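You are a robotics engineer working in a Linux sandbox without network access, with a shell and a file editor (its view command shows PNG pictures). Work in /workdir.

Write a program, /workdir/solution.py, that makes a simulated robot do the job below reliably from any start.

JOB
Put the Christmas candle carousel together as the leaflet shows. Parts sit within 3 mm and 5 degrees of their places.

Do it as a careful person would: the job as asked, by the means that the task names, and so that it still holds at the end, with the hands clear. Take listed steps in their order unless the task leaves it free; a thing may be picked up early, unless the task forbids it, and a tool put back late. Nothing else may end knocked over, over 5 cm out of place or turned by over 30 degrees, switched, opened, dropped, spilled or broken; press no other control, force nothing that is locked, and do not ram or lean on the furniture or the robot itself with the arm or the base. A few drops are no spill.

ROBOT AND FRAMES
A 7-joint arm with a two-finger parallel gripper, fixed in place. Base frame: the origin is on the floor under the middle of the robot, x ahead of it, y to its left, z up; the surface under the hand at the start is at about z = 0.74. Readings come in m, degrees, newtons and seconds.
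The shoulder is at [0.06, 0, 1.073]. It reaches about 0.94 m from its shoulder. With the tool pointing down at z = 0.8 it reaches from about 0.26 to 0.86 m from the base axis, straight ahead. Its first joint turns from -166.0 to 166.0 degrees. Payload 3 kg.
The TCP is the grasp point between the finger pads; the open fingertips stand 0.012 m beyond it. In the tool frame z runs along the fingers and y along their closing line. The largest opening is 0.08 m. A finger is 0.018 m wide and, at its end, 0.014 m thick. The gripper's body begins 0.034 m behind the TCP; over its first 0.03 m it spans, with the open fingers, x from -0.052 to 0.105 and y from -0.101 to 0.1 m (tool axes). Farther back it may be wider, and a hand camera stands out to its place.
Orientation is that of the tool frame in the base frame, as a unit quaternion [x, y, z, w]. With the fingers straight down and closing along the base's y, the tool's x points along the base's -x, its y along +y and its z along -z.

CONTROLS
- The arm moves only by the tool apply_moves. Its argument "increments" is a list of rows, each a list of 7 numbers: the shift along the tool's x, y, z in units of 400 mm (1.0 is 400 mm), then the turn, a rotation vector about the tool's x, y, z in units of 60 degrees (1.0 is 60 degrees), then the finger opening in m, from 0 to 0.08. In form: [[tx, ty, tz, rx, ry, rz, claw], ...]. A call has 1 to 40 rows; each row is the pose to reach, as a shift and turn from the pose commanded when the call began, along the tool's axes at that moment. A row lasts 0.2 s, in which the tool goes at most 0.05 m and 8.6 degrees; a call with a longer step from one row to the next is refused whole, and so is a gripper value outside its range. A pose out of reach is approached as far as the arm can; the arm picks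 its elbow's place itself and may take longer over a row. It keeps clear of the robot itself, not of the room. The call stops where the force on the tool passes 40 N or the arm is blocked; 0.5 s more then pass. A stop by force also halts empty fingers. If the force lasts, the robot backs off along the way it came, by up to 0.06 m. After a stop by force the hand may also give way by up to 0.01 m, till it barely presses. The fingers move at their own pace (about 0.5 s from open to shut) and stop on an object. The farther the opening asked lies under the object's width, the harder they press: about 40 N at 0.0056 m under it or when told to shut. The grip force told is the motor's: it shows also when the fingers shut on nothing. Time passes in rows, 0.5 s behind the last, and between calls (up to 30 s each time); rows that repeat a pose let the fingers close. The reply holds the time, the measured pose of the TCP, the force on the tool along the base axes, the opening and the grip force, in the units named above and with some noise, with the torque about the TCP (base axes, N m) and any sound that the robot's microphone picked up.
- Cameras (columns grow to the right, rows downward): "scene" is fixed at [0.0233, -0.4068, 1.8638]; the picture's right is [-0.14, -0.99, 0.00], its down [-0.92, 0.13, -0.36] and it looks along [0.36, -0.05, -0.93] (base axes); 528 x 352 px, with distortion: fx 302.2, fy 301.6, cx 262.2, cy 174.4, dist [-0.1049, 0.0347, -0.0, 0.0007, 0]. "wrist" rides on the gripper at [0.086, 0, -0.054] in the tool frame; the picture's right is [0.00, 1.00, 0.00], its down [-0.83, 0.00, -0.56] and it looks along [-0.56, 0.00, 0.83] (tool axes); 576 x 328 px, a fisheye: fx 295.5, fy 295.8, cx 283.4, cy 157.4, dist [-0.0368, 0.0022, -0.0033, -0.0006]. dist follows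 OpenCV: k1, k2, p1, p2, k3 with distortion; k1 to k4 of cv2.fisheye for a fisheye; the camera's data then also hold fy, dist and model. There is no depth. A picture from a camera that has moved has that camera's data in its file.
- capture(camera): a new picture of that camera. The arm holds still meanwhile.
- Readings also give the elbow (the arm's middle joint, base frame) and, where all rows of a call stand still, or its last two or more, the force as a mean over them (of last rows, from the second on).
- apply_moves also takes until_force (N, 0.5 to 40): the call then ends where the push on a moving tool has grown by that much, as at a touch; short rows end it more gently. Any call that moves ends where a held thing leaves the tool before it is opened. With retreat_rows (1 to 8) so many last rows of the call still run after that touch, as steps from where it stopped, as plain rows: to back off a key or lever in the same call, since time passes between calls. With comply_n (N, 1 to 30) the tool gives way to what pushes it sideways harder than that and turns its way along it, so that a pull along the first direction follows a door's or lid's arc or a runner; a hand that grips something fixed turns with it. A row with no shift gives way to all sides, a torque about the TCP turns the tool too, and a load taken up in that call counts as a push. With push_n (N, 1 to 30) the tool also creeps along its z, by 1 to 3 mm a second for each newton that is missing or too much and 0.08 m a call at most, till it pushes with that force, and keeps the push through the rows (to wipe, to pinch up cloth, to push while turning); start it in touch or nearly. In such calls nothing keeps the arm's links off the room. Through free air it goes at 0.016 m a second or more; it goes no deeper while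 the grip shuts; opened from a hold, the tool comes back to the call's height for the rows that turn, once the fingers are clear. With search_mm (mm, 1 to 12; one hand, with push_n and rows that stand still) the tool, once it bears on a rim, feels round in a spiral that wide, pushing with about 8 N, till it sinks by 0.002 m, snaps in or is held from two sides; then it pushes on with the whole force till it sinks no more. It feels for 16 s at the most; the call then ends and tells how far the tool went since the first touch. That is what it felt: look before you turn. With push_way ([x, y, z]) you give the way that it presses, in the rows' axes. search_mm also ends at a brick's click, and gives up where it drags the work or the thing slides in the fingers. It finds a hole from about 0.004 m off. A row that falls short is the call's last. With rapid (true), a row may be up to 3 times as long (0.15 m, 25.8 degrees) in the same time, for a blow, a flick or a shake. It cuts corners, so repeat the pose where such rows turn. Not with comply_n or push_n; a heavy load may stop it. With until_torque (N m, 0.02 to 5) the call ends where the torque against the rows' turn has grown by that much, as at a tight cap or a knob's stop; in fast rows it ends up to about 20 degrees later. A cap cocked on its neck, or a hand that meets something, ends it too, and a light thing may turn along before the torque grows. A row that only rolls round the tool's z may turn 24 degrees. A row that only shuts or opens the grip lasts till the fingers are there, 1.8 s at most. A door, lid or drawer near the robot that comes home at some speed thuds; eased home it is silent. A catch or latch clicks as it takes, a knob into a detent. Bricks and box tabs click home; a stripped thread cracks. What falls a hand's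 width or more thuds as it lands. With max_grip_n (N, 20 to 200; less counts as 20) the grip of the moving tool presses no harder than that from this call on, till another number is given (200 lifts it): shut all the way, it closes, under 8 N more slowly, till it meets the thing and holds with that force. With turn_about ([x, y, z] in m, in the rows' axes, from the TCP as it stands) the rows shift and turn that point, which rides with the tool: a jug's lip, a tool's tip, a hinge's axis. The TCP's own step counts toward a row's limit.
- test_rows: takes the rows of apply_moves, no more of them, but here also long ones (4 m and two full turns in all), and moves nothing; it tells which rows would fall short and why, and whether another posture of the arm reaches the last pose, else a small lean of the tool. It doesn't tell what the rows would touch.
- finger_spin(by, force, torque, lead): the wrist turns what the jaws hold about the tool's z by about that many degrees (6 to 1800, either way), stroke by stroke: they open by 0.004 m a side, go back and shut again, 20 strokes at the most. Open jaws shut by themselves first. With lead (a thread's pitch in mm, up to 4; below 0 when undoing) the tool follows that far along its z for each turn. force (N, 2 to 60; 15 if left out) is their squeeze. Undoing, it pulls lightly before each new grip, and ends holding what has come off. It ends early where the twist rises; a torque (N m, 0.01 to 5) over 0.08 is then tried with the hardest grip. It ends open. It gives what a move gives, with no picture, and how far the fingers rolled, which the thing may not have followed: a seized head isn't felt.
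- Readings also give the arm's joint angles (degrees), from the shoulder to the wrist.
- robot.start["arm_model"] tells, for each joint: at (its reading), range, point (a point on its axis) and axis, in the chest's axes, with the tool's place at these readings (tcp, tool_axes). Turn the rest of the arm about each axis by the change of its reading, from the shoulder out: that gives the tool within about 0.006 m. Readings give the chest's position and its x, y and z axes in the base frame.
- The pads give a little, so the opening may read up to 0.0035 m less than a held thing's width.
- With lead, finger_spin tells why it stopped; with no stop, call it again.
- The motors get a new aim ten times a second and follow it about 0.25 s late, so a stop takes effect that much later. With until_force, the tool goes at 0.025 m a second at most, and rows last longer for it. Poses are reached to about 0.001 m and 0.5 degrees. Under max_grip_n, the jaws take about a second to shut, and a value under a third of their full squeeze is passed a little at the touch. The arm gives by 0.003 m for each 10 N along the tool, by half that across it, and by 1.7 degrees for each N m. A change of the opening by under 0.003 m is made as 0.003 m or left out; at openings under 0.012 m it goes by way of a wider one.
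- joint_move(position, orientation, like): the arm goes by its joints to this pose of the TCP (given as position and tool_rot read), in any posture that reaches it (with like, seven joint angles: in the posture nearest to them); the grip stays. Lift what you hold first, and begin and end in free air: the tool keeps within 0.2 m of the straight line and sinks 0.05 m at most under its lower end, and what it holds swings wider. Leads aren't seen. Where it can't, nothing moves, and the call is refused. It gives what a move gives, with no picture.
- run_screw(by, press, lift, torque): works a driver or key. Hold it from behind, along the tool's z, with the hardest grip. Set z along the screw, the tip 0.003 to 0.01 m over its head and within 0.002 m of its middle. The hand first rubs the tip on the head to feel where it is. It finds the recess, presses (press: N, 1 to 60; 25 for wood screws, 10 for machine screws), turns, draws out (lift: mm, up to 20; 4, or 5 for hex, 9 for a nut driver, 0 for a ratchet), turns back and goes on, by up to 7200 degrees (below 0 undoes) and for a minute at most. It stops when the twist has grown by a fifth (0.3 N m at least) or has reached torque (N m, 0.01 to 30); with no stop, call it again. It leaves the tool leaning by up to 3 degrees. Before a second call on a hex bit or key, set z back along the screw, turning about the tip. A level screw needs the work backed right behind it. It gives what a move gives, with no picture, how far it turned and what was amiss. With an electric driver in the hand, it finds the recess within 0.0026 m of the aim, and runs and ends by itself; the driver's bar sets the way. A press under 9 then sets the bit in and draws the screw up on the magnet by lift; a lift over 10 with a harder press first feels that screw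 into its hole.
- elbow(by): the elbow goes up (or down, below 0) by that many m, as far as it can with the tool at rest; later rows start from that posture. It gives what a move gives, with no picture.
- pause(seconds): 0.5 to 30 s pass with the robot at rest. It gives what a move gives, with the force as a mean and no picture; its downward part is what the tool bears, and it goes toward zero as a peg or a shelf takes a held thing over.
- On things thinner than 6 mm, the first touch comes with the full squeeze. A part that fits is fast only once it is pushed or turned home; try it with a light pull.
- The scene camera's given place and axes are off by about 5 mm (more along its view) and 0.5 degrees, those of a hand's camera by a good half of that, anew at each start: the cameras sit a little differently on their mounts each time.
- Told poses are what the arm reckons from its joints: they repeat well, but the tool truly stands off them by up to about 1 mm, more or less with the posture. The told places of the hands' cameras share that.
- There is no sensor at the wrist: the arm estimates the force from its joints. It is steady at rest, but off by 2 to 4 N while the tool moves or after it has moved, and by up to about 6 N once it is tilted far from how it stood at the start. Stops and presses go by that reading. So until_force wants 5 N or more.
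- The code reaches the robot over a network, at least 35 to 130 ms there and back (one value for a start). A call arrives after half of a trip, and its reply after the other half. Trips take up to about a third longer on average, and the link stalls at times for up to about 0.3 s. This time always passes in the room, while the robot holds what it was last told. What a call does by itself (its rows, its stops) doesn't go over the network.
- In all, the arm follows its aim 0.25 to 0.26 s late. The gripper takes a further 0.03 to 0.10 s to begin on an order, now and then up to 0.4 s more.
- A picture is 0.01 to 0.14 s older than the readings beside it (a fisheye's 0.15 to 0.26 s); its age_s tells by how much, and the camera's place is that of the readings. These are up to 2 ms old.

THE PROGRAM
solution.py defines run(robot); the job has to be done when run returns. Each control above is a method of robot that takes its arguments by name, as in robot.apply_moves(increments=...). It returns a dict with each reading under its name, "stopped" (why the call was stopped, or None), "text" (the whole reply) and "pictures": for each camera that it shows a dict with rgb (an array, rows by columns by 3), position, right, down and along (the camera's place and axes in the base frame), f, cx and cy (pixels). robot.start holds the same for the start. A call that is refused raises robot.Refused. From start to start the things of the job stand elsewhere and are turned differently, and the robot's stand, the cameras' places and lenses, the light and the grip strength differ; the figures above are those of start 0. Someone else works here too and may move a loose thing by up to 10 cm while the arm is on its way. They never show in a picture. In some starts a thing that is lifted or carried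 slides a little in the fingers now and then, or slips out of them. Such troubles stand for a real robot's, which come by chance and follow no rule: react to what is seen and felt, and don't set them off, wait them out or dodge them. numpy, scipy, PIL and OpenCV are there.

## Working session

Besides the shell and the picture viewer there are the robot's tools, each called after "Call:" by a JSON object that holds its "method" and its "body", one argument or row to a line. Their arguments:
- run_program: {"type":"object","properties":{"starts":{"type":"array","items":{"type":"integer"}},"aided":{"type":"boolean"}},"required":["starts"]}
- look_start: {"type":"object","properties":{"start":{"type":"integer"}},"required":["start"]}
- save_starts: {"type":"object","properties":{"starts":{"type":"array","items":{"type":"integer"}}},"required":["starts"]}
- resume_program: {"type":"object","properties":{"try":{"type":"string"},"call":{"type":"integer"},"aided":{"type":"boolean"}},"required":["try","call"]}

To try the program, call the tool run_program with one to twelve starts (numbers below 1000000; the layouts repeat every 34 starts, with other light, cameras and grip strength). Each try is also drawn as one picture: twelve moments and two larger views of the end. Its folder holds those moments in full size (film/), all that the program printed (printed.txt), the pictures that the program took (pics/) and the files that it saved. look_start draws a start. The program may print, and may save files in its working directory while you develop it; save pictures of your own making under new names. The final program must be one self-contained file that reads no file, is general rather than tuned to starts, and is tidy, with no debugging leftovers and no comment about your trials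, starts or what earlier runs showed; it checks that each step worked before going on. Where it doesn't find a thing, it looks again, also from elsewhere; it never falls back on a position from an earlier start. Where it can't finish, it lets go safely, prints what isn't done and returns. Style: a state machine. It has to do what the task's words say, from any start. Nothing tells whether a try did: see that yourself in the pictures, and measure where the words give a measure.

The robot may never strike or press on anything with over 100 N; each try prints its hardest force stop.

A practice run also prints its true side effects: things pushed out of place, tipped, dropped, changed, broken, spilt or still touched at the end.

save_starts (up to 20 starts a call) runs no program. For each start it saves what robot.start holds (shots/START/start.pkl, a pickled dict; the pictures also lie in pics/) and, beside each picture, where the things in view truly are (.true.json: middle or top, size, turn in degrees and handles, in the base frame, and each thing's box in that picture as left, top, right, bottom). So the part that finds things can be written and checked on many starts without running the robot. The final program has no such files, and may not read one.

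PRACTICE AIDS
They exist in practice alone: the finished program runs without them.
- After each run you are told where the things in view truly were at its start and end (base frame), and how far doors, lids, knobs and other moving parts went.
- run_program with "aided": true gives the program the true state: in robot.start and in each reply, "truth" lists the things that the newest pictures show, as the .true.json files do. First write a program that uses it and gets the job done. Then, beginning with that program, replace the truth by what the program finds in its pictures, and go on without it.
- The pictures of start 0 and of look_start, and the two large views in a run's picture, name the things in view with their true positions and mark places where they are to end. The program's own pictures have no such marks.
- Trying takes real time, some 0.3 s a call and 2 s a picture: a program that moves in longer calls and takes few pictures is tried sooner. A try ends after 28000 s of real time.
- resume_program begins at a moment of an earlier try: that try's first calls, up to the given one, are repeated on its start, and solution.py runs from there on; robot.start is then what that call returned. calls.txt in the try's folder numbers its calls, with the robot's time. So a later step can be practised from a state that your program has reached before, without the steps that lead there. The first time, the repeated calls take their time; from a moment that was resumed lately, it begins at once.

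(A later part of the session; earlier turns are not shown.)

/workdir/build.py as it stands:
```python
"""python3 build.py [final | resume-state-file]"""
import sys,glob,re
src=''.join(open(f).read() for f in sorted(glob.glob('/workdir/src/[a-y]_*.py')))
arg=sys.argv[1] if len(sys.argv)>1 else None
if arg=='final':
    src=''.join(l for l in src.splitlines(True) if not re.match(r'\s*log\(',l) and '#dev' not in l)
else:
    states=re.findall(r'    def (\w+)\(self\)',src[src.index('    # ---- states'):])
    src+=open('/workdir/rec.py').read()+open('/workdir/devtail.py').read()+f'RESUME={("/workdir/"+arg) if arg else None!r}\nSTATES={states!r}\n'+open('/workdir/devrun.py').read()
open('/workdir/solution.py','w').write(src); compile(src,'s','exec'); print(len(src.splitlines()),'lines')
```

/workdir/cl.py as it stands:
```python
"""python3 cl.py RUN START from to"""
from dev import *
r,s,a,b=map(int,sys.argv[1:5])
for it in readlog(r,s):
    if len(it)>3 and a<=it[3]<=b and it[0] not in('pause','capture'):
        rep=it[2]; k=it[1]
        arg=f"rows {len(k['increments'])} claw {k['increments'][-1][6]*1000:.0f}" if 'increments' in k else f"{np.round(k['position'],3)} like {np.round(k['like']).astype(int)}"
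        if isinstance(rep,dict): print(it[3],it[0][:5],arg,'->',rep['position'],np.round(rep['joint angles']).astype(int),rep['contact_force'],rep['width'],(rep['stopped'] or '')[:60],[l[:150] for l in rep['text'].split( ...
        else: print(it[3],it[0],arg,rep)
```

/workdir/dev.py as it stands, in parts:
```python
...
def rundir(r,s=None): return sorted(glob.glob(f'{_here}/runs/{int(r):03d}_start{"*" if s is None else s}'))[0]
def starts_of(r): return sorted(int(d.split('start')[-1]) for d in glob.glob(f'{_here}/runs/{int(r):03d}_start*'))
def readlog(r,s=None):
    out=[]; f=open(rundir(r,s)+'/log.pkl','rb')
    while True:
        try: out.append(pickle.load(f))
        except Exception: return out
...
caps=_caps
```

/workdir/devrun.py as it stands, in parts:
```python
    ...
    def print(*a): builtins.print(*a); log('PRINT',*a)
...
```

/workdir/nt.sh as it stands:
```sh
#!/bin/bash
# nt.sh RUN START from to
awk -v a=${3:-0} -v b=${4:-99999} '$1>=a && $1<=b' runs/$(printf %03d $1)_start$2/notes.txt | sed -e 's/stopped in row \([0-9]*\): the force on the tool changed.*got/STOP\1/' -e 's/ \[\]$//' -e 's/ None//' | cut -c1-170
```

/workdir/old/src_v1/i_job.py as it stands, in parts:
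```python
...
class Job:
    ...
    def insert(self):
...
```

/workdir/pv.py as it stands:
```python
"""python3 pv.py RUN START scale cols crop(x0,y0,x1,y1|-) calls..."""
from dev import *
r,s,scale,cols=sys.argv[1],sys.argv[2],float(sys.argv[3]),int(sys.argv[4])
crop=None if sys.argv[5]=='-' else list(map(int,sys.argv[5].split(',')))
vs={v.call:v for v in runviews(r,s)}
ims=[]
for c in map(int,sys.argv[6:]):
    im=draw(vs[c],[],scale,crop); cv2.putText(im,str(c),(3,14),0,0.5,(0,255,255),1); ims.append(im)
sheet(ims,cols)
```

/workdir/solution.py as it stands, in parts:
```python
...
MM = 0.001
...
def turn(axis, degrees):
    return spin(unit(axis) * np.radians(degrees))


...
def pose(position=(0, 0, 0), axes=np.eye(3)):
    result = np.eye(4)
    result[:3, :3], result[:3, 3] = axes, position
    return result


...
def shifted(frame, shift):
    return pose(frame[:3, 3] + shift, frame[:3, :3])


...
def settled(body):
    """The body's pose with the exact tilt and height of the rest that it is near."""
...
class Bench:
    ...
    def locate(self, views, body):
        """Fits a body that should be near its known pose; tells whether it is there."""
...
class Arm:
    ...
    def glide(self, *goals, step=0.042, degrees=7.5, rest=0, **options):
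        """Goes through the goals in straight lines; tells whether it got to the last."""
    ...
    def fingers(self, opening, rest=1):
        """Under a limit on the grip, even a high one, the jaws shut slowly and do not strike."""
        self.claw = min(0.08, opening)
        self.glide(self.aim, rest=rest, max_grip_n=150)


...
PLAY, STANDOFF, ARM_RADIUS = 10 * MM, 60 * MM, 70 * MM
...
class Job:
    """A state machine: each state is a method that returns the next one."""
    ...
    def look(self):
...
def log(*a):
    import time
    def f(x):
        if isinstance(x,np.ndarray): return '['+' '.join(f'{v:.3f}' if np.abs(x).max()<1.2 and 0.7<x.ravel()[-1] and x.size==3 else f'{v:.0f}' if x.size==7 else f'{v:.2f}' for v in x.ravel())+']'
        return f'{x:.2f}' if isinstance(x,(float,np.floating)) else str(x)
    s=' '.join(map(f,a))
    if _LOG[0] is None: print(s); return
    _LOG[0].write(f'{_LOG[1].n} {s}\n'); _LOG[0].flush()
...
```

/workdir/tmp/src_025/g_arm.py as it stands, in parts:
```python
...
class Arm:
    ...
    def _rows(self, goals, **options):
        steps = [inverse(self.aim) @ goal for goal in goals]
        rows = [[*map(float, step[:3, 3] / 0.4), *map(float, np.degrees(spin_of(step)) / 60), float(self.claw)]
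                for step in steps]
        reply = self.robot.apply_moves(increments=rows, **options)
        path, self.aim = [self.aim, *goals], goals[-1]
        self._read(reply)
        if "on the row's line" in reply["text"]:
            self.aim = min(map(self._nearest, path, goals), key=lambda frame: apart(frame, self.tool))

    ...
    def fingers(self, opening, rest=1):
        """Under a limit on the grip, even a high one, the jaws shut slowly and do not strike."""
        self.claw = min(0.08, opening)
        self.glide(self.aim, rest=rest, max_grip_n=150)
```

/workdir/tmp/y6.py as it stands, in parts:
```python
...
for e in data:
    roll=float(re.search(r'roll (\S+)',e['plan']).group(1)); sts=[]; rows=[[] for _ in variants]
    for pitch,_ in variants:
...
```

View /workdir/tmp/a.png

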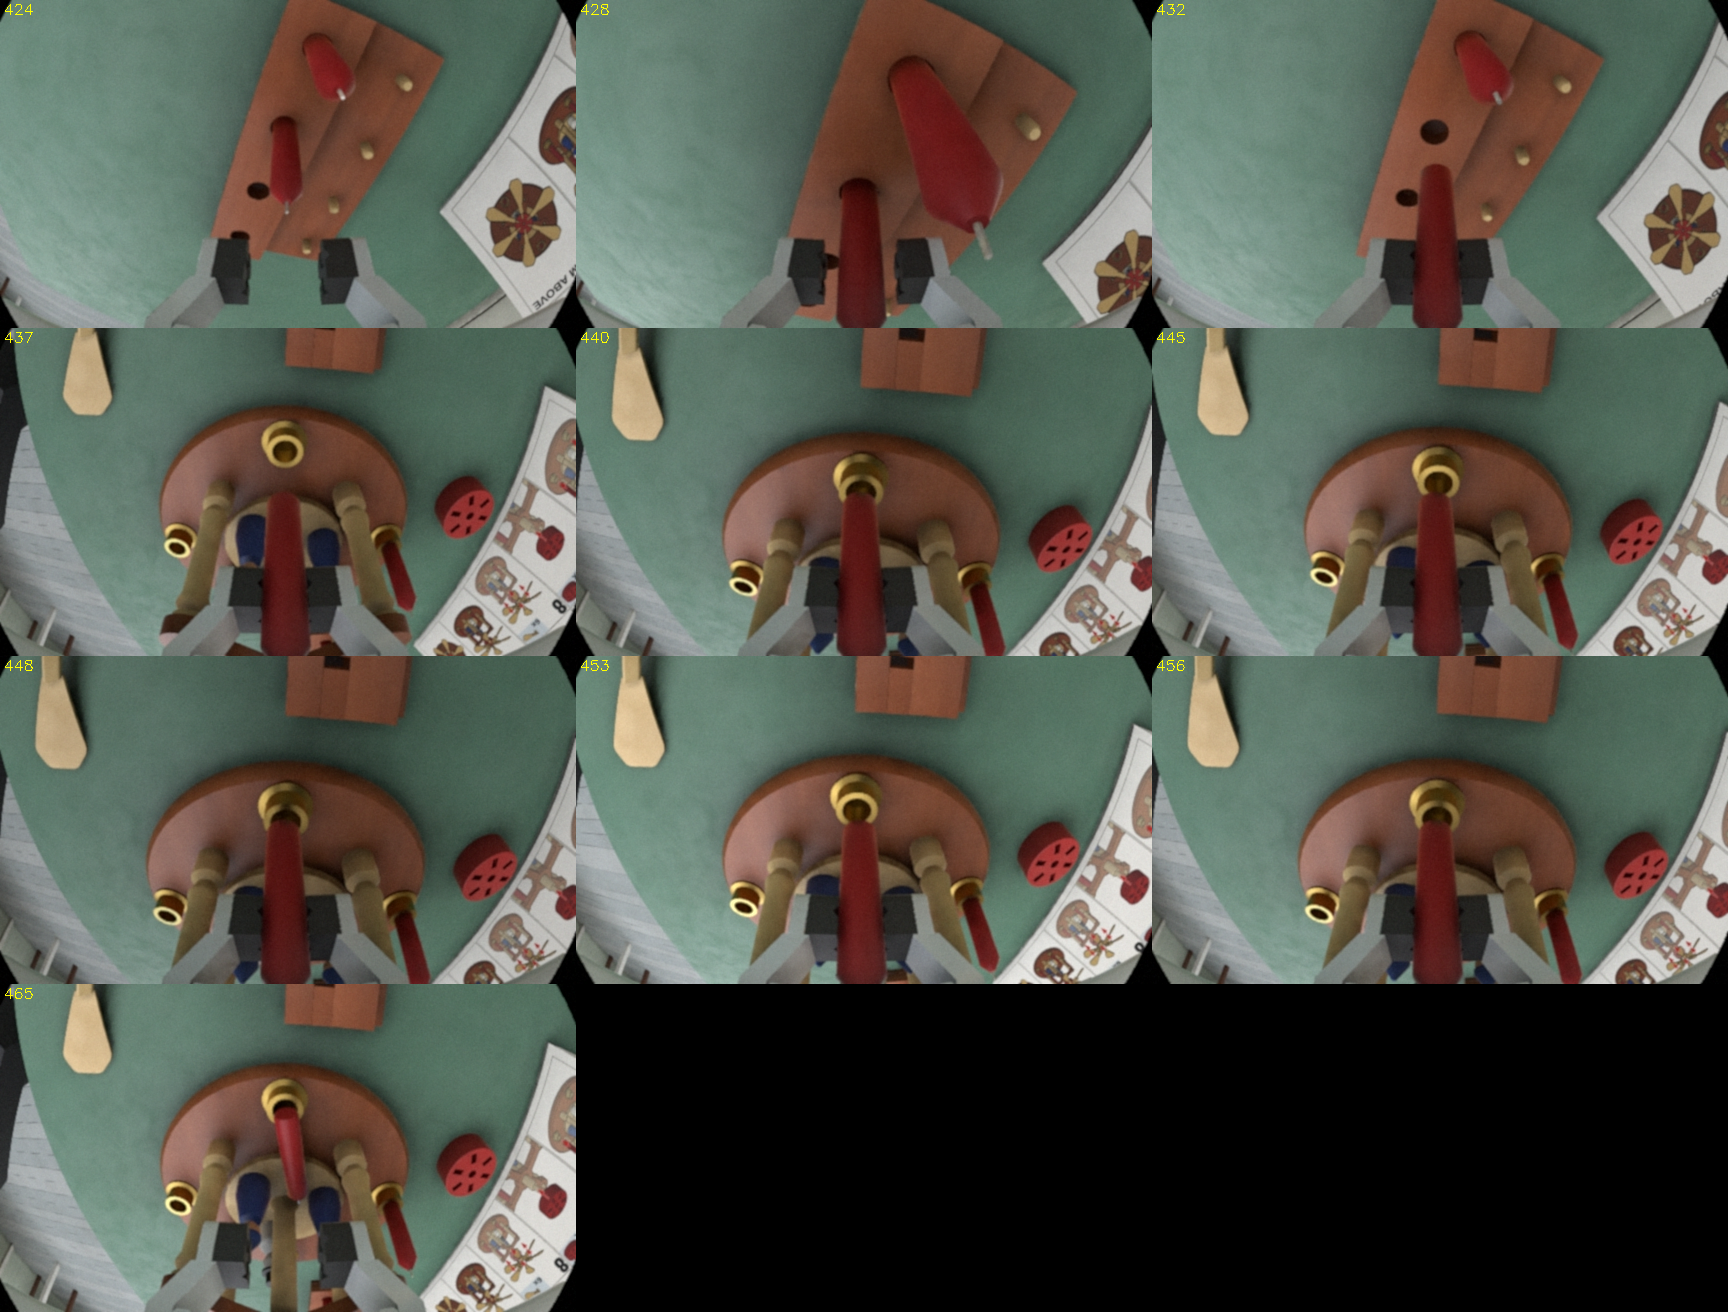

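```bash
cd /workdir && cat > tmp/q3.py <<'E'
import glob,re,collections,numpy as np,sys
U=collections.defaultdict(list); P=collections.defaultdict(list); N=collections.Counter()
for r in sys.argv[1:]:
  for d in sorted(glob.glob(f'runs/{int(r):03d}_start*')):
    low=[];conf=None
    for l in open(d+'/notes.txt'):
        w=l.split()
        if len(w)<2: continue
        if w[1]=='lower':
            v=re.findall(r'-?\d+\.\d+',l)
            if w[2]=='6': low=[]
            low.append((int(w[2]),float(v[2])))
        if w[1]=='confirm': conf=(float(w[-3]),float(w[-2]))
        if w[1]=='SEATED':
            U[w[2]].append((conf[0],d[5:].replace('_start','/')+':'+w[0])); N[w[2],low[-1][0]]+=1
            if low[-1][0]>7: P[w[2]].append((d[5:].replace('_start','/')+':'+w[0],[round(h,1) for _,h in low]))
for n,v in U.items():
    v.sort(); print(n,len(v),np.percentile([a for a,_ in v],[5,25,50]).round(2),v[:4])
print(sorted(N.items()))
for n,v in P.items(): print(n,len(v),sorted(v,key=lambda x:-x[1][1])[:8])
E
python3 tmp/q3.py 23 24 25; python3 - <<'E'
from dev import *
L=readlog(25,59)
for i,it in enumerate(L):
    if isinstance(it[2],dict) and it[2].get('stopped') and 'force' in it[2]['stopped']: print(it[3],it[2]['stopped'][:150])
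E
```

```text
turntable 36 [0.8  0.92 0.93] [(0.77, '023/24:56'), (0.77, '023/31:85'), (0.81, '024/50:56'), (0.89, '024/34:58')]
singer 72 [0.63 0.69 0.74] [(0.54, '025/51:115'), (0.57, '023/35:100'), (0.61, '023/29:117'), (0.61, '025/39:192')]
snowman 35 [0.65 0.7  0.72] [(0.59, '024/36:235'), (0.65, '023/55:206'), (0.65, '025/39:117'), (0.66, '023/31:175')]
post 140 [0.68 0.77 0.86] [(0.62, '023/24:321'), (0.62, '024/62:377'), (0.63, '023/26:313'), (0.63, '023/29:322')]
cross 35 [0.76 0.77 0.81] [(0.75, '023/31:351'), (0.75, '024/46:336'), (0.76, '023/35:339'), (0.76, '024/44:369')]
candle 140 [0.58 0.7  0.75] [(0.39, '025/39:465'), (0.47, '024/46:393'), (0.5, '023/31:438'), (0.55, '024/46:423')]
hub 35 [0.89 0.91 0.92] [(0.87, '025/96:559'), (0.88, '024/46:490'), (0.89, '023/29:497'), (0.89, '023/31:504')]
vane 210 [0.62 0.68 0.73] [(0.46, '025/81:526'), (0.49, '024/47:579'), (0.58, '024/48:512'), (0.61, '023/29:599')]
[(('candle', 7), 131), (('candle', 16), 6), (('candle', 28), 3), (('cross', 7), 35), (('hub', 7), 19), (('hub', 16), 14), (('hub', 28), 2), (('post', 7), 139), (('post', 28), 1), (('singer', 7), 71), (('singer', 16), 1), (('snowman', 7), 34), (('snowman', 16), 1), (('turntable', 7), 35), (('turntable', 16), 1), (('vane', 7), 208), (('vane', 16), 2)]
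candle 9 [('025/39:465', [9.6, 9.6, 9.1, -1.4]), ('023/35:642', [7.0, 2.5, 2.4, 2.5]), ('023/30:426', [6.6, 1.4, 1.5, 1.3]), ('024/46:462', [7.5, 1.1, 1.1]), ('023/43:446', [7.2, 1.0, 0.4]), ('024/49:422', [6.4, 1.0, 1.0]), ('023/23:433', [7.4, 0.9, 0.8]), ('025/52:486', [6.8, 0.9, 0.9])]
hub 16 [('023/26:549', [6.2, 1.6, 1.4, -4.4]), ('023/23:463', [6.2, 1.4, 1.5, 1.4]), ('024/45:480', [6.8, 1.3, 1.0]), ('025/37:569', [6.3, 1.3, 1.2]), ('025/39:525', [6.1, 1.3, 1.3]), ('023/55:502', [6.4, 1.2, 1.3]), ('024/48:484', [6.6, 1.2, 1.1]), ('025/51:510', [6.0, 1.2, 1.2])]
snowman 1 [('023/24:133', [1.2, 0.8, 0.8])]
singer 1 [('024/44:223', [1.1, 0.9, 0.8])]
vane 2 [('025/52:553', [9.5, 8.6, -1.1]), ('024/47:579', [7.7, 0.8, -0.7])]
post 1 [('024/48:222', [7.9, 1.4, 1.5, 1.2])]
turntable 1 [('025/52:117', [44.0, 2.9, -1.5])]
125 stopped in row 3: the force on the tool changed by as much as was asked; the commanded pose now lies on the row's line, as far along as the tool got
157 stopped in row 3: the force on the tool changed by as much as was asked; the commanded pose now lies on the row's line, as far along as the tool got
203 stopped in row 3: the force on the tool changed by as much as was asked; the commanded pose now lies on the row's line, as far along as the tool got
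233 stopped in row 6: the force on the tool changed by as much as was asked; the commanded pose now lies on the row's line, as far along as the tool got
319 stopped in row 6: the force on the tool changed by as much as was asked; the commanded pose now lies on the row's line, as far along as the tool got
377 stopped in row 6: the force on the tool changed by as much as was asked; the commanded pose now lies on the row's line, as far along as the tool got
437 stopped in row 6: the force on the tool changed by as much as was asked; the commanded pose now lies on the row's line, as far along as the tool got
550 stopped in row 6: the force on the tool changed by as much as was asked; the commanded pose now lies on the row's line, as far along as the tool got
594 stopped in row 1: the force on the tool passed its limit at 70 N (the readings are from after the stop); the commanded pose is now the measured one
667 stopped in row 8: the force on the tool changed by as much as was asked; the commanded pose now lies on the row's line, as far along as the tool got
```

```bash
cd /workdir && ./nt.sh 25 59 580 612 | cut -c1-200; python3 cl.py 25 59 588 597 | cut -c1-200; echo; ./nt.sh 25 52 525 553 | cut -c1-200 | grep -v "locate"; echo; ./nt.sh 23 26 540 549 | cut -c1-200|grep -v locate; python3 pv.py 25 59 1 3 - $(python3 -c "
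from dev import *
print(*[c for c in caps(25,59) if 584<c<600])")
```

```text
580 lower 7 [0.66 1.28 -0.47] [0.30 0.00 5.80] False
584 locate hub [-0.91 1.40 -0.03] [-1.65 -0.19 0.29] 0.82
584 locate hub [0.01 0.00 0.01] [0.03 -0.01 -0.01] 0.82
584 confirm vane [-0.22 -0.00 -0.41] [0.81 3.64 -0.16] 0.82 0.82 False
584 SEATED vane pokes 0 -53.30
584 PLAN vane [0.457 0.302 0.748] 2.50 seat [22.00 0.00 13.80] lean -9.99 roll 19.32 [59 18 -16 139 -46 35 -4] [42 29 -18 92 19 59 101]
589 locate vane [1.58 -0.13 -2.68] [-0.54 -1.00 -0.29] 0.82
593 locate vane [-0.51 -0.41 1.34] [-1.15 0.71 -0.49] 0.75
594 grasp 15.60 [0.48 1.25 -0.63] [-0.07 -0.03 0.32] [-1.50 0.34 3.61]
597 hold [-0.65 -0.28 2.39] [0.50 0.83 -0.07] [0.35 0.78 0.83 0.00 0.00] foot [-0.41 -0.45 2.10] 11.40
602 locate hub [-1.37 0.85 0.38] [-0.57 0.01 0.02] 0.74
602 locate hub [-0.00 0.00 0.00] [0.00 0.00 0.00] 0.74
602 hold [0.68 0.05 -0.36] [0.10 -0.82 0.11] [0.70 0.76 0.79 0.00 0.00] foot [0.40 0.06 -0.09] 11.40
605 locate hub [-1.43 -0.03 -0.32] [-1.13 -0.10 0.33] 0.67
605 locate hub [-0.00 0.00 -0.00] [0.00 0.01 -0.01] 0.67
605 hold [0.00 0.00 -0.00] [0.00 0.00 0.00] [0.69 0.67 0.75 0.76 0.00] foot [0.00 0.00 -0.00] 11.40
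607 lower 6 [0.22 0.33 8.08] [0.90 1.30 -0.30] False
608 lower 7 [0.52 0.03 -1.32] [0.30 1.00 4.80] False
612 locate hub [-1.41 0.44 -0.15] [-0.56 -0.11 0.24] 0.74
612 locate hub [-0.00 0.00 0.00] [-0.00 0.01 -0.01] 0.74
612 confirm vane [0.24 0.04 0.09] [0.89 0.45 -0.30] 0.70 0.71 False
612 SEATED vane pokes 0 -53.30
612 PLAN vane [0.552 0.644 0.748] 6.81 TABLE [13.83 -6.22 19.93] lean -62.51 roll 0.00 [58 59 -4 71 -7 26 -151] [56 39 -2 97 -8 82 -1]
590 apply rows 1 claw 22 -> [0.4333, 0.2779, 0.8198] [ 48  18  -5 138 -50  38  -2] [-0.7, -0.4, 1.6] 0.0213  []
591 apply rows 6 claw 22 -> [0.4525, 0.2788, 0.763] [ 47  28  -7 132 -54  33   3] [-0.1, 1.2, 0.4] 0.0213  []
594 apply rows 5 claw 0 -> [0.4529, 0.2787, 0.7626] [ 47  28  -7 132 -54  33   3] [0.6, 0.5, 0.0] 0.0156 stopped in row 1: the force on the tool passed its limit at  []
595 apply rows 6 claw 0 -> [0.4522, 0.2782, 0.8138] [ 46  20  -5 136 -50  37  -3] [0.5, -0.7, 1.4] 0.0114  []

527 grasp 11.20 [0.35 0.44 -0.00] [-0.03 -0.11 -0.17] [0.20 -1.34 -0.59]
530 hold [0.09 -0.58 -1.18] [-0.44 -0.23 0.34] [0.35 0.81 0.00 0.00 0.00] foot [0.03 -0.35 -1.09] 11.20
534 hold [0.00 -0.00 -0.00] [0.00 -0.00 0.00] [0.70 0.70 0.73 0.71 0.00] foot [0.00 -0.00 0.00] 11.20
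537 hold [0.00 -0.00 -0.00] [0.00 -0.00 -0.00] [0.80 0.80 0.00 0.00 0.00] foot [0.00 -0.00 0.00] 11.20
539 lower 6 [0.49 0.49 15.76] [0.80 -1.50 1.90] True
542 hold [0.00 0.00 0.00] [0.00 -0.00 -0.00] [0.82 0.83 0.00 0.00 0.00] foot [0.00 -0.00 0.00] 11.20
545 hold [0.00 0.00 -0.00] [0.00 -0.00 0.00] [0.79 0.80 0.00 0.00 0.00] foot [0.00 0.00 0.00] 11.20
547 lower 6 [0.22 0.22 9.47] [0.20 -1.50 4.90] False
548 lower 7 [0.22 0.62 8.57] [0.30 -1.20 0.30] True
549 lower 16 [1.32 0.82 -1.13] [1.10 -1.10 11.30] False
553 confirm vane [0.01 -0.18 -0.07] [0.35 3.44 0.26] 0.64 0.71 False
553 SEATED vane pokes 1 -60.42
553 PLAN vane [0.339 0.506 0.763] 0.07 seat [22.00 0.00 13.80] lean -0.00 roll 0.00 [61 24 1 123 1 37 16] [36 -1 0 132 -1 51 -129]

540 hold [-0.00 0.00 0.00] [0.00 0.00 0.00] [0.90 0.90 0.90 0.90 0.00] foot [0.00 0.00 0.00] 54.00
542 lower 6 [0.14 -0.00 6.24] [-0.10 1.50 1.20] False
543 lower 7 [0.14 0.20 1.64] [-1.00 0.40 2.10] True
544 lower 16 [1.04 0.30 1.44] [-0.60 0.20 1.40] True
545 lower 28 [1.24 1.50 -4.36] [-3.30 0.70 18.90] False
549 confirm hub [-0.378 0.164 1.098] [-0.24 -0.54 0.57] 0.93 0.92 False
549 SEATED hub pokes 0 -51.86
549 PLAN vane [-0.051 0.601 0.747] 1.19 seat [22.00 0.00 13.80] lean 9.99 roll 14.00 [105 47 0 84 -7 72 76] [35 9 -2 121 -10 43 52]
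```

View /workdir/tmp/a.png

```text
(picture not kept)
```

```bash
cd /workdir && cat > tmp/q4.py <<'E'
import sys; sys.path.insert(0,'/workdir')
from dev import *
for r in map(int,sys.argv[1:]):
  n=0
  for s in starts_of(r):
    try: L=readlog(r,s)
    except Exception: continue
    notes=[l for l in open(rundir(r,s)+'/notes.txt') if ' PLAN ' in l]
    n+=sum('vane' in l and float(re.search(r'roll (\S+)',l)[1])>5 for l in notes)
    for it in L:
        if isinstance(it[2],dict) and 'passed its limit' in (it[2].get('stopped') or ''):
            p=[l for l in notes if int(l.split()[0])<=it[3]][-1]
            k=it[1]; print(r,s,it[3],re.search(r'at (\d+) N',it[2]['stopped'])[1]+'N','claw',k['increments'][-1][6] if 'increments' in k else '-','mg',k.get('max_grip_n'),'w',it[2]['width'],re.sub(r'\[[^\]]*\] \[[^\]]*\]$','',p.strip())[4:])
  print('run',r,len(starts_of(r)),'rolled picks',n)
E
python3 tmp/q4.py 16 17 18 19 20 21 22 23 24 25 | cut -c1-170; cat devrun.py; cat rec.py | head -40
```

```text
16 10 677 40N claw 0.0 mg None w 0.0115 PLAN vane [0.425 0.117 0.746] 3.87 seat [22.00 0.00 13.80] lean -10.00 roll 19.00 
run 16 8 rolled picks 27
17 12 624 40N claw 0.0 mg None w 0.0112 PLAN vane [0.536 0.603 0.747] 2.31 seat [22.00 0.00 13.80] lean -0.00 roll 19.00 
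17 16 521 40N claw 0.0 mg None w 0.0112 PLAN vane [0.025 0.516 0.749] 2.25 seat [22.00 0.00 15.80] lean 9.99 roll 14.00 
17 28 682 40N claw 0.0 mg None w 0.0213 PLAN vane [0.565 0.577 0.749] 5.02 seat [22.00 0.00 13.80] lean 9.99 roll 30.00 
run 17 12 rolled picks 75
run 18 1 rolled picks 0
run 19 1 rolled picks 0
20 9 423 44N claw 0.0 mg None w 0.0136 PLAN candle [0.130 -0.541 0.782] 1.36 seat [0.00 0.00 55.00] lean -0.00 roll 0.00 
20 9 599 109N claw 0.0 mg None w 0.0115 PLAN vane [0.248 -0.231 0.746] 8.89 TABLE [22.00 0.00 14.80] lean -33.96 roll 20.00 
20 21 930 58N claw 0.0 mg None w 0.0127 PLAN vane [0.208 0.381 0.749] 1.47 seat [22.00 0.00 13.80] lean -0.00 roll 14.00 
run 20 12 rolled picks 57
run 21 1 rolled picks 0
run 22 1 rolled picks 0
23 26 763 40N claw 0.0 mg 150 w 0.0185 PLAN vane [0.325 0.196 0.746] 5.69 seat [22.00 0.00 13.80] lean -9.99 roll 19.00 
23 27 434 40N claw 0.0 mg 150 w 0.0531 PLAN hub [0.522 0.475 0.752] 0.04 seat [0.00 0.00 17.00] lean -0.00 roll 0.00 
23 27 533 40N claw 0.0 mg 150 w 0.0112 PLAN vane [0.024 0.711 0.749] 2.75 seat [22.00 0.00 13.80] lean -0.00 roll 25.00 
23 31 691 52N claw - mg None w 0.0216 PLAN vane [0.277 0.249 0.747] 7.04 seat [22.00 0.00 15.80] lean -0.00 roll 14.00 
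23 32 533 40N claw 0.0 mg 150 w 0.0115 PLAN vane [0.444 0.476 0.749] 1.58 seat [22.00 0.00 13.80] lean -9.99 roll 19.00 
23 35 420 45N claw 0.0 mg None w 0.0124 PLAN candle [0.594 0.217 0.782] 1.55 seat [0.00 0.00 55.00] lean -29.97 roll 0.00 
23 35 532 48N claw 0.0 mg None w 0.0126 PLAN candle [0.225 0.402 1.119] 1.12 seat [1.65 -1.13 56.31] lean -29.85 roll 0.00 None [69 6 -8 145 -49 40 -46]
23 43 608 44N claw 0.0 mg 150 w 0.012 PLAN vane [0.249 -0.231 0.747] 7.38 TABLE [22.00 0.00 14.80] lean -33.96 roll 20.00 
run 23 12 rolled picks 63
24 41 641 40N claw 0.0 mg 150 w 0.0115 PLAN vane [0.323 0.408 0.747] 4.61 seat [22.00 0.00 13.80] lean -0.00 roll 19.32 
24 44 641 40N claw 0.0 mg 150 w 0.0112 PLAN vane [0.730 0.388 0.748] 3.00 seat [22.00 0.00 13.80] lean 9.99 roll 25.24 
24 44 670 40N claw 0.0 mg 150 w 0.0152 PLAN vane [0.426 0.117 0.747] 3.55 seat [22.00 0.00 13.80] lean -9.99 roll 19.32 
24 45 573 46N claw 0.0 mg 150 w 0.0112 PLAN vane [0.697 -0.023 0.747] 1.71 seat [22.00 0.00 13.80] lean -0.00 roll 19.32 
run 24 12 rolled picks 54
25 59 594 70N claw 0.0 mg 150 w 0.0156 PLAN vane [0.457 0.302 0.748] 2.50 seat [22.00 0.00 13.80] lean -9.99 roll 19.32 
run 25 12 rolled picks 61

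def run(robot):
    import pickle,time,os,traceback,builtins
    global print
    r=_Rec(robot); _LOG[:]=open('notes.txt','w'),r; t0=time.time()
    def print(*a): builtins.print(*a); log('PRINT',*a)
    os.makedirs('states',exist_ok=True)
    if RESUME:
        saved=pickle.load(open(RESUME,'rb')); first0=pickle.load(open(os.path.dirname(RESUME)+'/start.pk','rb')); r.start=dict(robot.start,pictures=first0['pictures'],arm_model=first0['arm_model'])
    pickle.dump(r.start,open('states/start.pk','wb'))
    job=Job(r); first='survey'
    if RESUME: unpack(job,saved); first=RESUME.split('/')[-1].split('_',1)[1][:-4]
    def wrapped(name):
        inner=getattr(job,name)
        def state():
            pickle.dump(pack(job),open(f'states/{r.n:04d}_{name}.pkl','wb'))
            if os.path.exists('/workdir/STOP') or os.path.exists('STOP'): return None
            return inner()
        state.__name__=name
        return state
    for name in STATES: setattr(job,name,wrapped(name))
    try: job.run(getattr(job,first))
    except Exception: print(traceback.format_exc()[-900:])
    print('seated',len(job.bench.seated),'real',round(time.time()-t0),'cpu',round(time.process_time()))

class _Rec:
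    def __init__(s,robot):
        import pickle,time
        s._r=robot; s.start=robot.start; s.Refused=robot.Refused; s._f=open('log.pkl','wb'); s._p=pickle; s.n=0
        s.note('start',{},robot.start)
    def note(s,name,kw,r):
        if isinstance(r,dict) and r.get('pictures'):
            r=dict(r,pictures={c:{k:x for k,x in p.items() if k!='rgb'} for c,p in r['pictures'].items()})
        s._p.dump((name,kw,r,s.n),s._f); s._f.flush()
    def __getattr__(s,name):
        def call(**kw):
            s.n+=1
            try: r=getattr(s._r,name)(**kw)
            except s.Refused as e:
                s.note(name,kw,str(e)); raise
            s.note(name,kw,r); return r
        return call
```

```bash
cd /workdir && ls -d runs/02[12]* runs/01[89]*; for r in 021 022; do head -c 2500 runs/${r}_*/printed.txt; echo ---; done; ls runs/022_*; ls -t tmp/*.py | head -20 | tr '\n' ' '; grep -l "max_grip_n" tmp/*.py *.py
```

```text
runs/018_start2
runs/019_start2
runs/021_start9
runs/022_start9
time: 1030.4
position: [0.239, -0.2529, 0.7649]
tool_rot: [0.686, 0.679, 0.258, -0.031]
contact_force: [-0.5, 1.4, 4.2]
mean force: [-0.97, 1.39, 4.15]
moment: [-0.28, 0.01, 0.07]
width: 0.0126
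grasp_force: 18.2
joint angles: [-67.7, 15.6, 5.9, 156.5, 53.6, 32.8, -23.0]
elbow: [0.13, -0.149, 1.355]
joints allow a turn about the tool's z of: [140.0, -270.0]
chest position: [-0.0, -0.0001, 1.0729]
chest axes: [[1.0, 0.0, 0.0], [0.0, 1.0, 0.0], [0.0, 0.0, 1.0]]
stops so far: 1, the hardest at 44 N
0.0126 18.1 [-0.8, 1.5, 4.6] [0.239, -0.2529, 0.7649]
0.0126 18.1 [-0.3, -0.7, -0.9] [0.2316, -0.2622, 0.7854] None
time: 1034.2
position: [0.2317, -0.2622, 0.7853]
tool_rot: [0.686, 0.679, 0.258, -0.032]
contact_force: [-0.2, -0.6, -1.0]
mean force: [-0.24, -0.57, -0.92]
moment: [0.06, 0.04, 0.01]
width: 0.0126
grasp_force: 17.9
joint angles: [-67.9, 11.4, 3.7, 157.2, 48.6, 35.9, -19.5]
elbow: [0.1189, -0.1312, 1.3661]
joints allow a turn about the tool's z of: [140.0, -190.0]
chest position: [-0.0, -0.0001, 1.0729]
chest axes: [[1.0, 0.0, 0.0], [0.0, 1.0, 0.0], [0.0, 0.0, 1.0]]
stops so far: 1, the hardest at 44 N
---
a 0.0119 26.2 [-0.9, 0.1, 6.9] [0.2389, -0.2537, 0.7662] None
lift 0.0119 25.9 [-0.2, -0.7, 0.5] [0.2321, -0.2624, 0.7857] None
---
calls.txt
film
film.png
pics
printed.txt
solution.py
tmp/q4.py tmp/q3.py tmp/wrap1.py tmp/fin.py tmp/sol_024.py tmp/q2.py tmp/q1.py tmp/z7.py tmp/y8.py tmp/y7.py tmp/y6.py tmp/y5.py tmp/y4.py tmp/z6.py tmp/z5.py tmp/z4.py tmp/z3.py tmp/z2.py tmp/t7.py tmp/z1.py tmp/fin.py
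tmp/q4.py
tmp/sol_024.py
solution.py
```

```bash
cd /workdir && ls runs/025_start59/states | grep -E "^059"; python3 build.py runs/025_start59/states/0593_pick.pkl && cat >> solution.py <<'E'

def _trial(self):
    arm,part,grip=self.arm,self.plan.part,self.plan.grip
    rng=np.random.default_rng(1); out={}
    for n in range(240):
        mode='BA'[n%2]
        if n:
            if n%4==0 and not self.bench.locate([self.look()],part):
                print('lost at',n); break
            tool=settled(part)@pose(axes=turn(X,rng.uniform(-3,8)))@grip.before
            arm.glide(shifted(tool@pose(rng.uniform(-1.3,1.3,3)*MM*(1,1,0)),rng.uniform(-1,1)*MM*Z),step=0.003)
        arm.claw=0; arm.glide(arm.aim,rest=4,max_grip_n=150 if mode=='A' else 20)
        stops=[arm.stopped]; w=arm.opening
        low=arm.aim
        arm.glide(shifted(low,0.006*Z),step=0.01,max_grip_n=150 if mode=='A' else 20); stops.append(arm.stopped)
        if mode=='B': arm.glide(arm.aim,rest=2,max_grip_n=150); stops.append(arm.stopped)
        w2=arm.opening; gf=[l for l in arm.text.split('\n') if 'grasp_force' in l]
        arm.glide(shifted(low,0.001*Z),step=0.003)
        arm.fingers(grip.width+PLAY,3)
        import re
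        f=[int(re.search(r'at (\d+) N',s)[1]) for s in stops if s and 'limit' in s]
        out.setdefault(mode,[]).append((max(f+[0]),w,w2)); log('T',n,mode,f,w*1000,w2*1000,gf)
    for m,v in out.items():
        v=np.array(v); print(m,len(v),sorted(v[v[:,0]>0,0].astype(int).tolist()),(np.percentile(v[:,1],[50,90,100])*1000).round(1),(np.percentile(v[:,2],[50,90,100])*1000).round(1))
    return None
Job.pick=_trial
E
```

```text
0593_pick.pkl
0597_carry.pkl
2075 lines
```

Call:
{"method": "resume_program", "body": {
  "try": "runs/025_start59",
  "call": 593,
  "aided": true
}}

```text
start 59: the program ran to its end; ended at 1477 s after 359 calls; force stops 6, the hardest at 63 N; side effects: none; picture: runs/026_start59/film.png
truly, at the start (base frame, m): carousel base middle [0.713, 0.403, 0.777], turned 39.0 degrees; carousel turntable middle [0.635, 0.084, 0.814], turned -136.0 degrees; snowman figure middle [0.766, -0.046, 0.766], turned 138.0 degrees; carol singer figure middle [0.704, 0.023, 0.769], turned -91.0 degrees; carol singer figure middle [0.903, -0.017, 0.769], turned -78.0 degrees; carousel post middle [0.746, 0.194, 0.805], turned -42.0 degrees; small candle middle [0.709, 0.152, 0.782], turned -42.0 degrees; carousel post middle [0.784, 0.161, 0.805], turned -42.0 degrees; small candle middle [0.746, 0.119, 0.782], turned -42.0 degrees; carousel post middle [0.821, 0.127, 0.805], turned -42.0 degrees; small candle middle [0.783, 0.086, 0.782], turned -42.0 degrees; carousel post middle [0.858, 0.094, 0.805], turned -42.0 degrees; small candle middle [0.82, 0.052, 0.782], turned -42.0 degrees; carousel cross middle [0.303, 0.494, 0.745], turned 25.0 degrees; fan hub middle [0.557, 0.226, 0.751], turned 123.0 degrees; fan vane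 middle [0.404, 0.816, 0.747], turned -135.0 degrees
truly, at the end (base frame, m): carousel base middle [0.665, 0.367, 0.777], turned 35.0 degrees; small candle middle [0.733, 0.415, 0.794], turned 148.0 degrees; carousel post middle [0.726, 0.357, 0.817], turned -22.0 degrees; carousel cross middle [0.665, 0.367, 0.868], turned -55.0 degrees; fan hub middle [0.665, 0.368, 0.909], turned 156.0 degrees; fan vane middle [0.404, 0.816, 0.747], turned -135.0 degrees; fan vane middle [0.605, 0.395, 0.918], turned 156.0 degrees; fan vane middle [0.428, 0.317, 0.753], turned 73.0 degrees; fan vane middle [0.718, 0.406, 0.917], turned 36.0 degrees; fan vane middle [0.553, 0.644, 0.747], turned -58.0 degrees; fan vane middle [0.659, 0.433, 0.915], turned 96.0 degrees; vane block middle [0.435, 0.569, 0.751], turned -45.0 degrees; peg board middle [0.784, 0.122, 0.749], turned -42.0 degrees
lost at 60
B 30 [42] [11.4 16.7 17.1] [11.4 16.7 17.1]
A 30 [50] [11.4 16.7 17.1] [11.4 16.7 17.1]
Not done: 3 x vane on the hub
seated 17 real 416 cpu 3
```

```bash
cd /workdir && grep " T " runs/026_start59/notes.txt | sed "s/\['grasp_force://;s/'\]//" | awk '{$2="";printf "%s |", $0}' | cut -c1-2200; echo; python3 - <<'E'
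from dev import *
for it in readlog(26,59):
    if isinstance(it[2],dict) and 'passed its limit' in (it[2].get('stopped') or ''):
        k=it[1]; print(it[3],it[2]['stopped'][:70],k['increments'][-1][6],k.get('max_grip_n'),it[2]['width'],len(k['increments']))
E
```

```text
5  0 B [42] 13.70 11.40 18.4 |10  1 A [] 11.40 11.40 22.8 |16  2 B [] 11.80 11.80 19.4 |21  3 A [] 11.40 11.40 23.0 |29  4 B [] 11.40 11.40 18.6 |34  5 A [] 11.40 11.40 23.2 |40  6 B [] 11.40 11.40 19.2 |45  7 A [] 11.40 11.40 23.7 |53  8 B [] 11.80 11.80 19.4 |58  9 A [] 11.40 11.40 23.3 |64  10 B [] 11.80 11.80 20.2 |69  11 A [] 11.80 11.80 22.8 |77  12 B [] 11.40 11.40 19.0 |82  13 A [] 11.40 11.40 22.9 |88  14 B [] 11.40 11.40 19.2 |93  15 A [] 11.40 11.40 23.2 |101  16 B [] 11.40 11.40 18.4 |106  17 A [] 11.40 11.40 23.3 |112  18 B [] 11.40 11.40 19.3 |117  19 A [] 11.40 11.40 23.5 |125  20 B [] 16.70 16.70 19.5 |130  21 A [] 17.10 17.10 23.1 |136  22 B [] 17.10 17.10 19.0 |141  23 A [] 17.10 17.10 23.2 |149  24 B [] 11.40 11.40 19.4 |154  25 A [] 11.40 11.40 23.4 |160  26 B [] 11.80 11.80 18.9 |165  27 A [] 11.40 11.40 23.2 |173  28 B [] 11.80 11.80 18.4 |178  29 A [] 11.40 11.40 23.2 |184  30 B [] 12.20 12.20 18.5 |189  31 A [] 12.20 12.20 23.5 |197  32 B [] 11.40 11.40 18.8 |202  33 A [] 11.40 11.40 23.3 |208  34 B [] 11.40 11.40 19.9 |213  35 A [] 16.30 11.40 23.5 |221  36 B [] 16.70 16.70 19.2 |226  37 A [] 16.70 16.70 22.4 |232  38 B [] 17.10 17.10 19.2 |237  39 A [] 17.10 17.10 23.1 |245  40 B [] 11.40 11.40 19.1 |250  41 A [] 11.40 11.40 22.8 |256  42 B [] 11.40 11.40 19.3 |261  43 A [] 11.40 11.40 22.8 |269  44 B [] 11.40 11.40 18.9 |274  45 A [] 11.40 11.40 23.0 |280  46 B [] 11.40 11.40 18.7 |285  47 A [] 11.40 11.40 22.9 |293  48 B [] 11.40 11.40 18.7 |298  49 A [] 11.40 11.40 23.0 |304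  50 B [] 11.40 11.40 19.1 |309  51 A [] 11.40 11.40 22.7 |317  52 B [] 11.40 11.40 18.5 |322  53 A [50] 11.40 11.40 23.2 |328  54 B [] 16.70 16.70 20.4 |333  55 A [] 11.40 11.40 23.3 |341  56 B [] 0.00 0.00 10.2 |346  57 A [] 0.00 0.00 17.9 |352  58 B [] 0.00 0.00 4.0 |357  59 A [] 0.00 0.00 17.7 |

1 stopped in row 1: the force on the tool passed its limit at 42 N (the  0.0 20 0.0137 5
319 stopped in row 1: the force on the tool passed its limit at 50 N (the  0.0 150 0.0114 5
336 stopped in row 8: the force on the tool passed its limit at 60 N (the  0.0216 None 0.0217 23
342 stopped in row 3: the force on the tool passed its limit at 49 N (the  0.0216 None 0.022 18
347 stopped in row 3: the force on the tool passed its limit at 48 N (the  0.0216 None 0.022 18
353 stopped in row 3: the force on the tool passed its limit at 63 N (the  0.0216 None 0.022 17
```

```bash
cd /workdir && python3 build.py && python3 - <<'E'
from dev import *
for r in (20,25):
  for s in starts_of(r)[:7]:
    v=np.array([(it[2]['width'],it[2]['grasp_force']) for it in readlog(r,s) if isinstance(it[2],dict) and 'grasp_force' in it[2] and 'increments' in it[1] and it[1]['increments'][-1][6]==0])
    print(r,s,[ (lo,round(float(np.median(v[(v[:,0]>lo/1000)&(v[:,0]<hi/1000),1])),1)) for lo,hi in ((10,12),(13,14.5),(15,19),(50,56))])
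E
```

```text
2075 lines
20 1 [(10, nan), (13, 30.0), (15, 30.1), (50, nan)]
20 3 [(10, 34.1), (13, 34.0), (15, 34.0), (50, 33.9)]
20 4 [(10, 40.0), (13, 40.0), (15, 40.0), (50, 40.0)]
20 5 [(10, 42.0), (13, 41.9), (15, 42.0), (50, 42.1)]
20 8 [(10, 28.0), (13, 28.0), (15, 28.0), (50, 27.9)]
20 9 [(10, 26.0), (13, 26.0), (15, 25.9), (50, 26.0)]
20 17 [(10, 36.9), (13, 37.1), (15, 37.1), (50, 36.9)]
25 37 [(10, 24.0), (13, 24.0), (15, 24.0), (50, 24.1)]
25 38 [(10, 35.0), (13, 35.1), (15, 35.1), (50, 34.8)]
25 39 [(10, 25.1), (13, 25.0), (15, 25.0), (50, 25.1)]
25 42 [(10, 22.1), (13, 22.0), (15, 22.0), (50, 22.1)]
25 51 [(10, 45.0), (13, 45.0), (15, 45.0), (50, 44.8)]
25 52 [(10, 28.1), (13, 28.0), (15, 28.0), (50, 27.7)]
25 53 [(10, 26.9), (13, 27.0), (15, 27.0), (50, 27.0)]
numpy/_core/fromnumeric.py:3860: RuntimeWarning: Mean of empty slice.
  return _methods._mean(a, axis=axis, dtype=dtype,
numpy/_core/_methods.py:144: RuntimeWarning: invalid value encountered in scalar divide
  ret = ret.dtype.type(ret / rcount)
```

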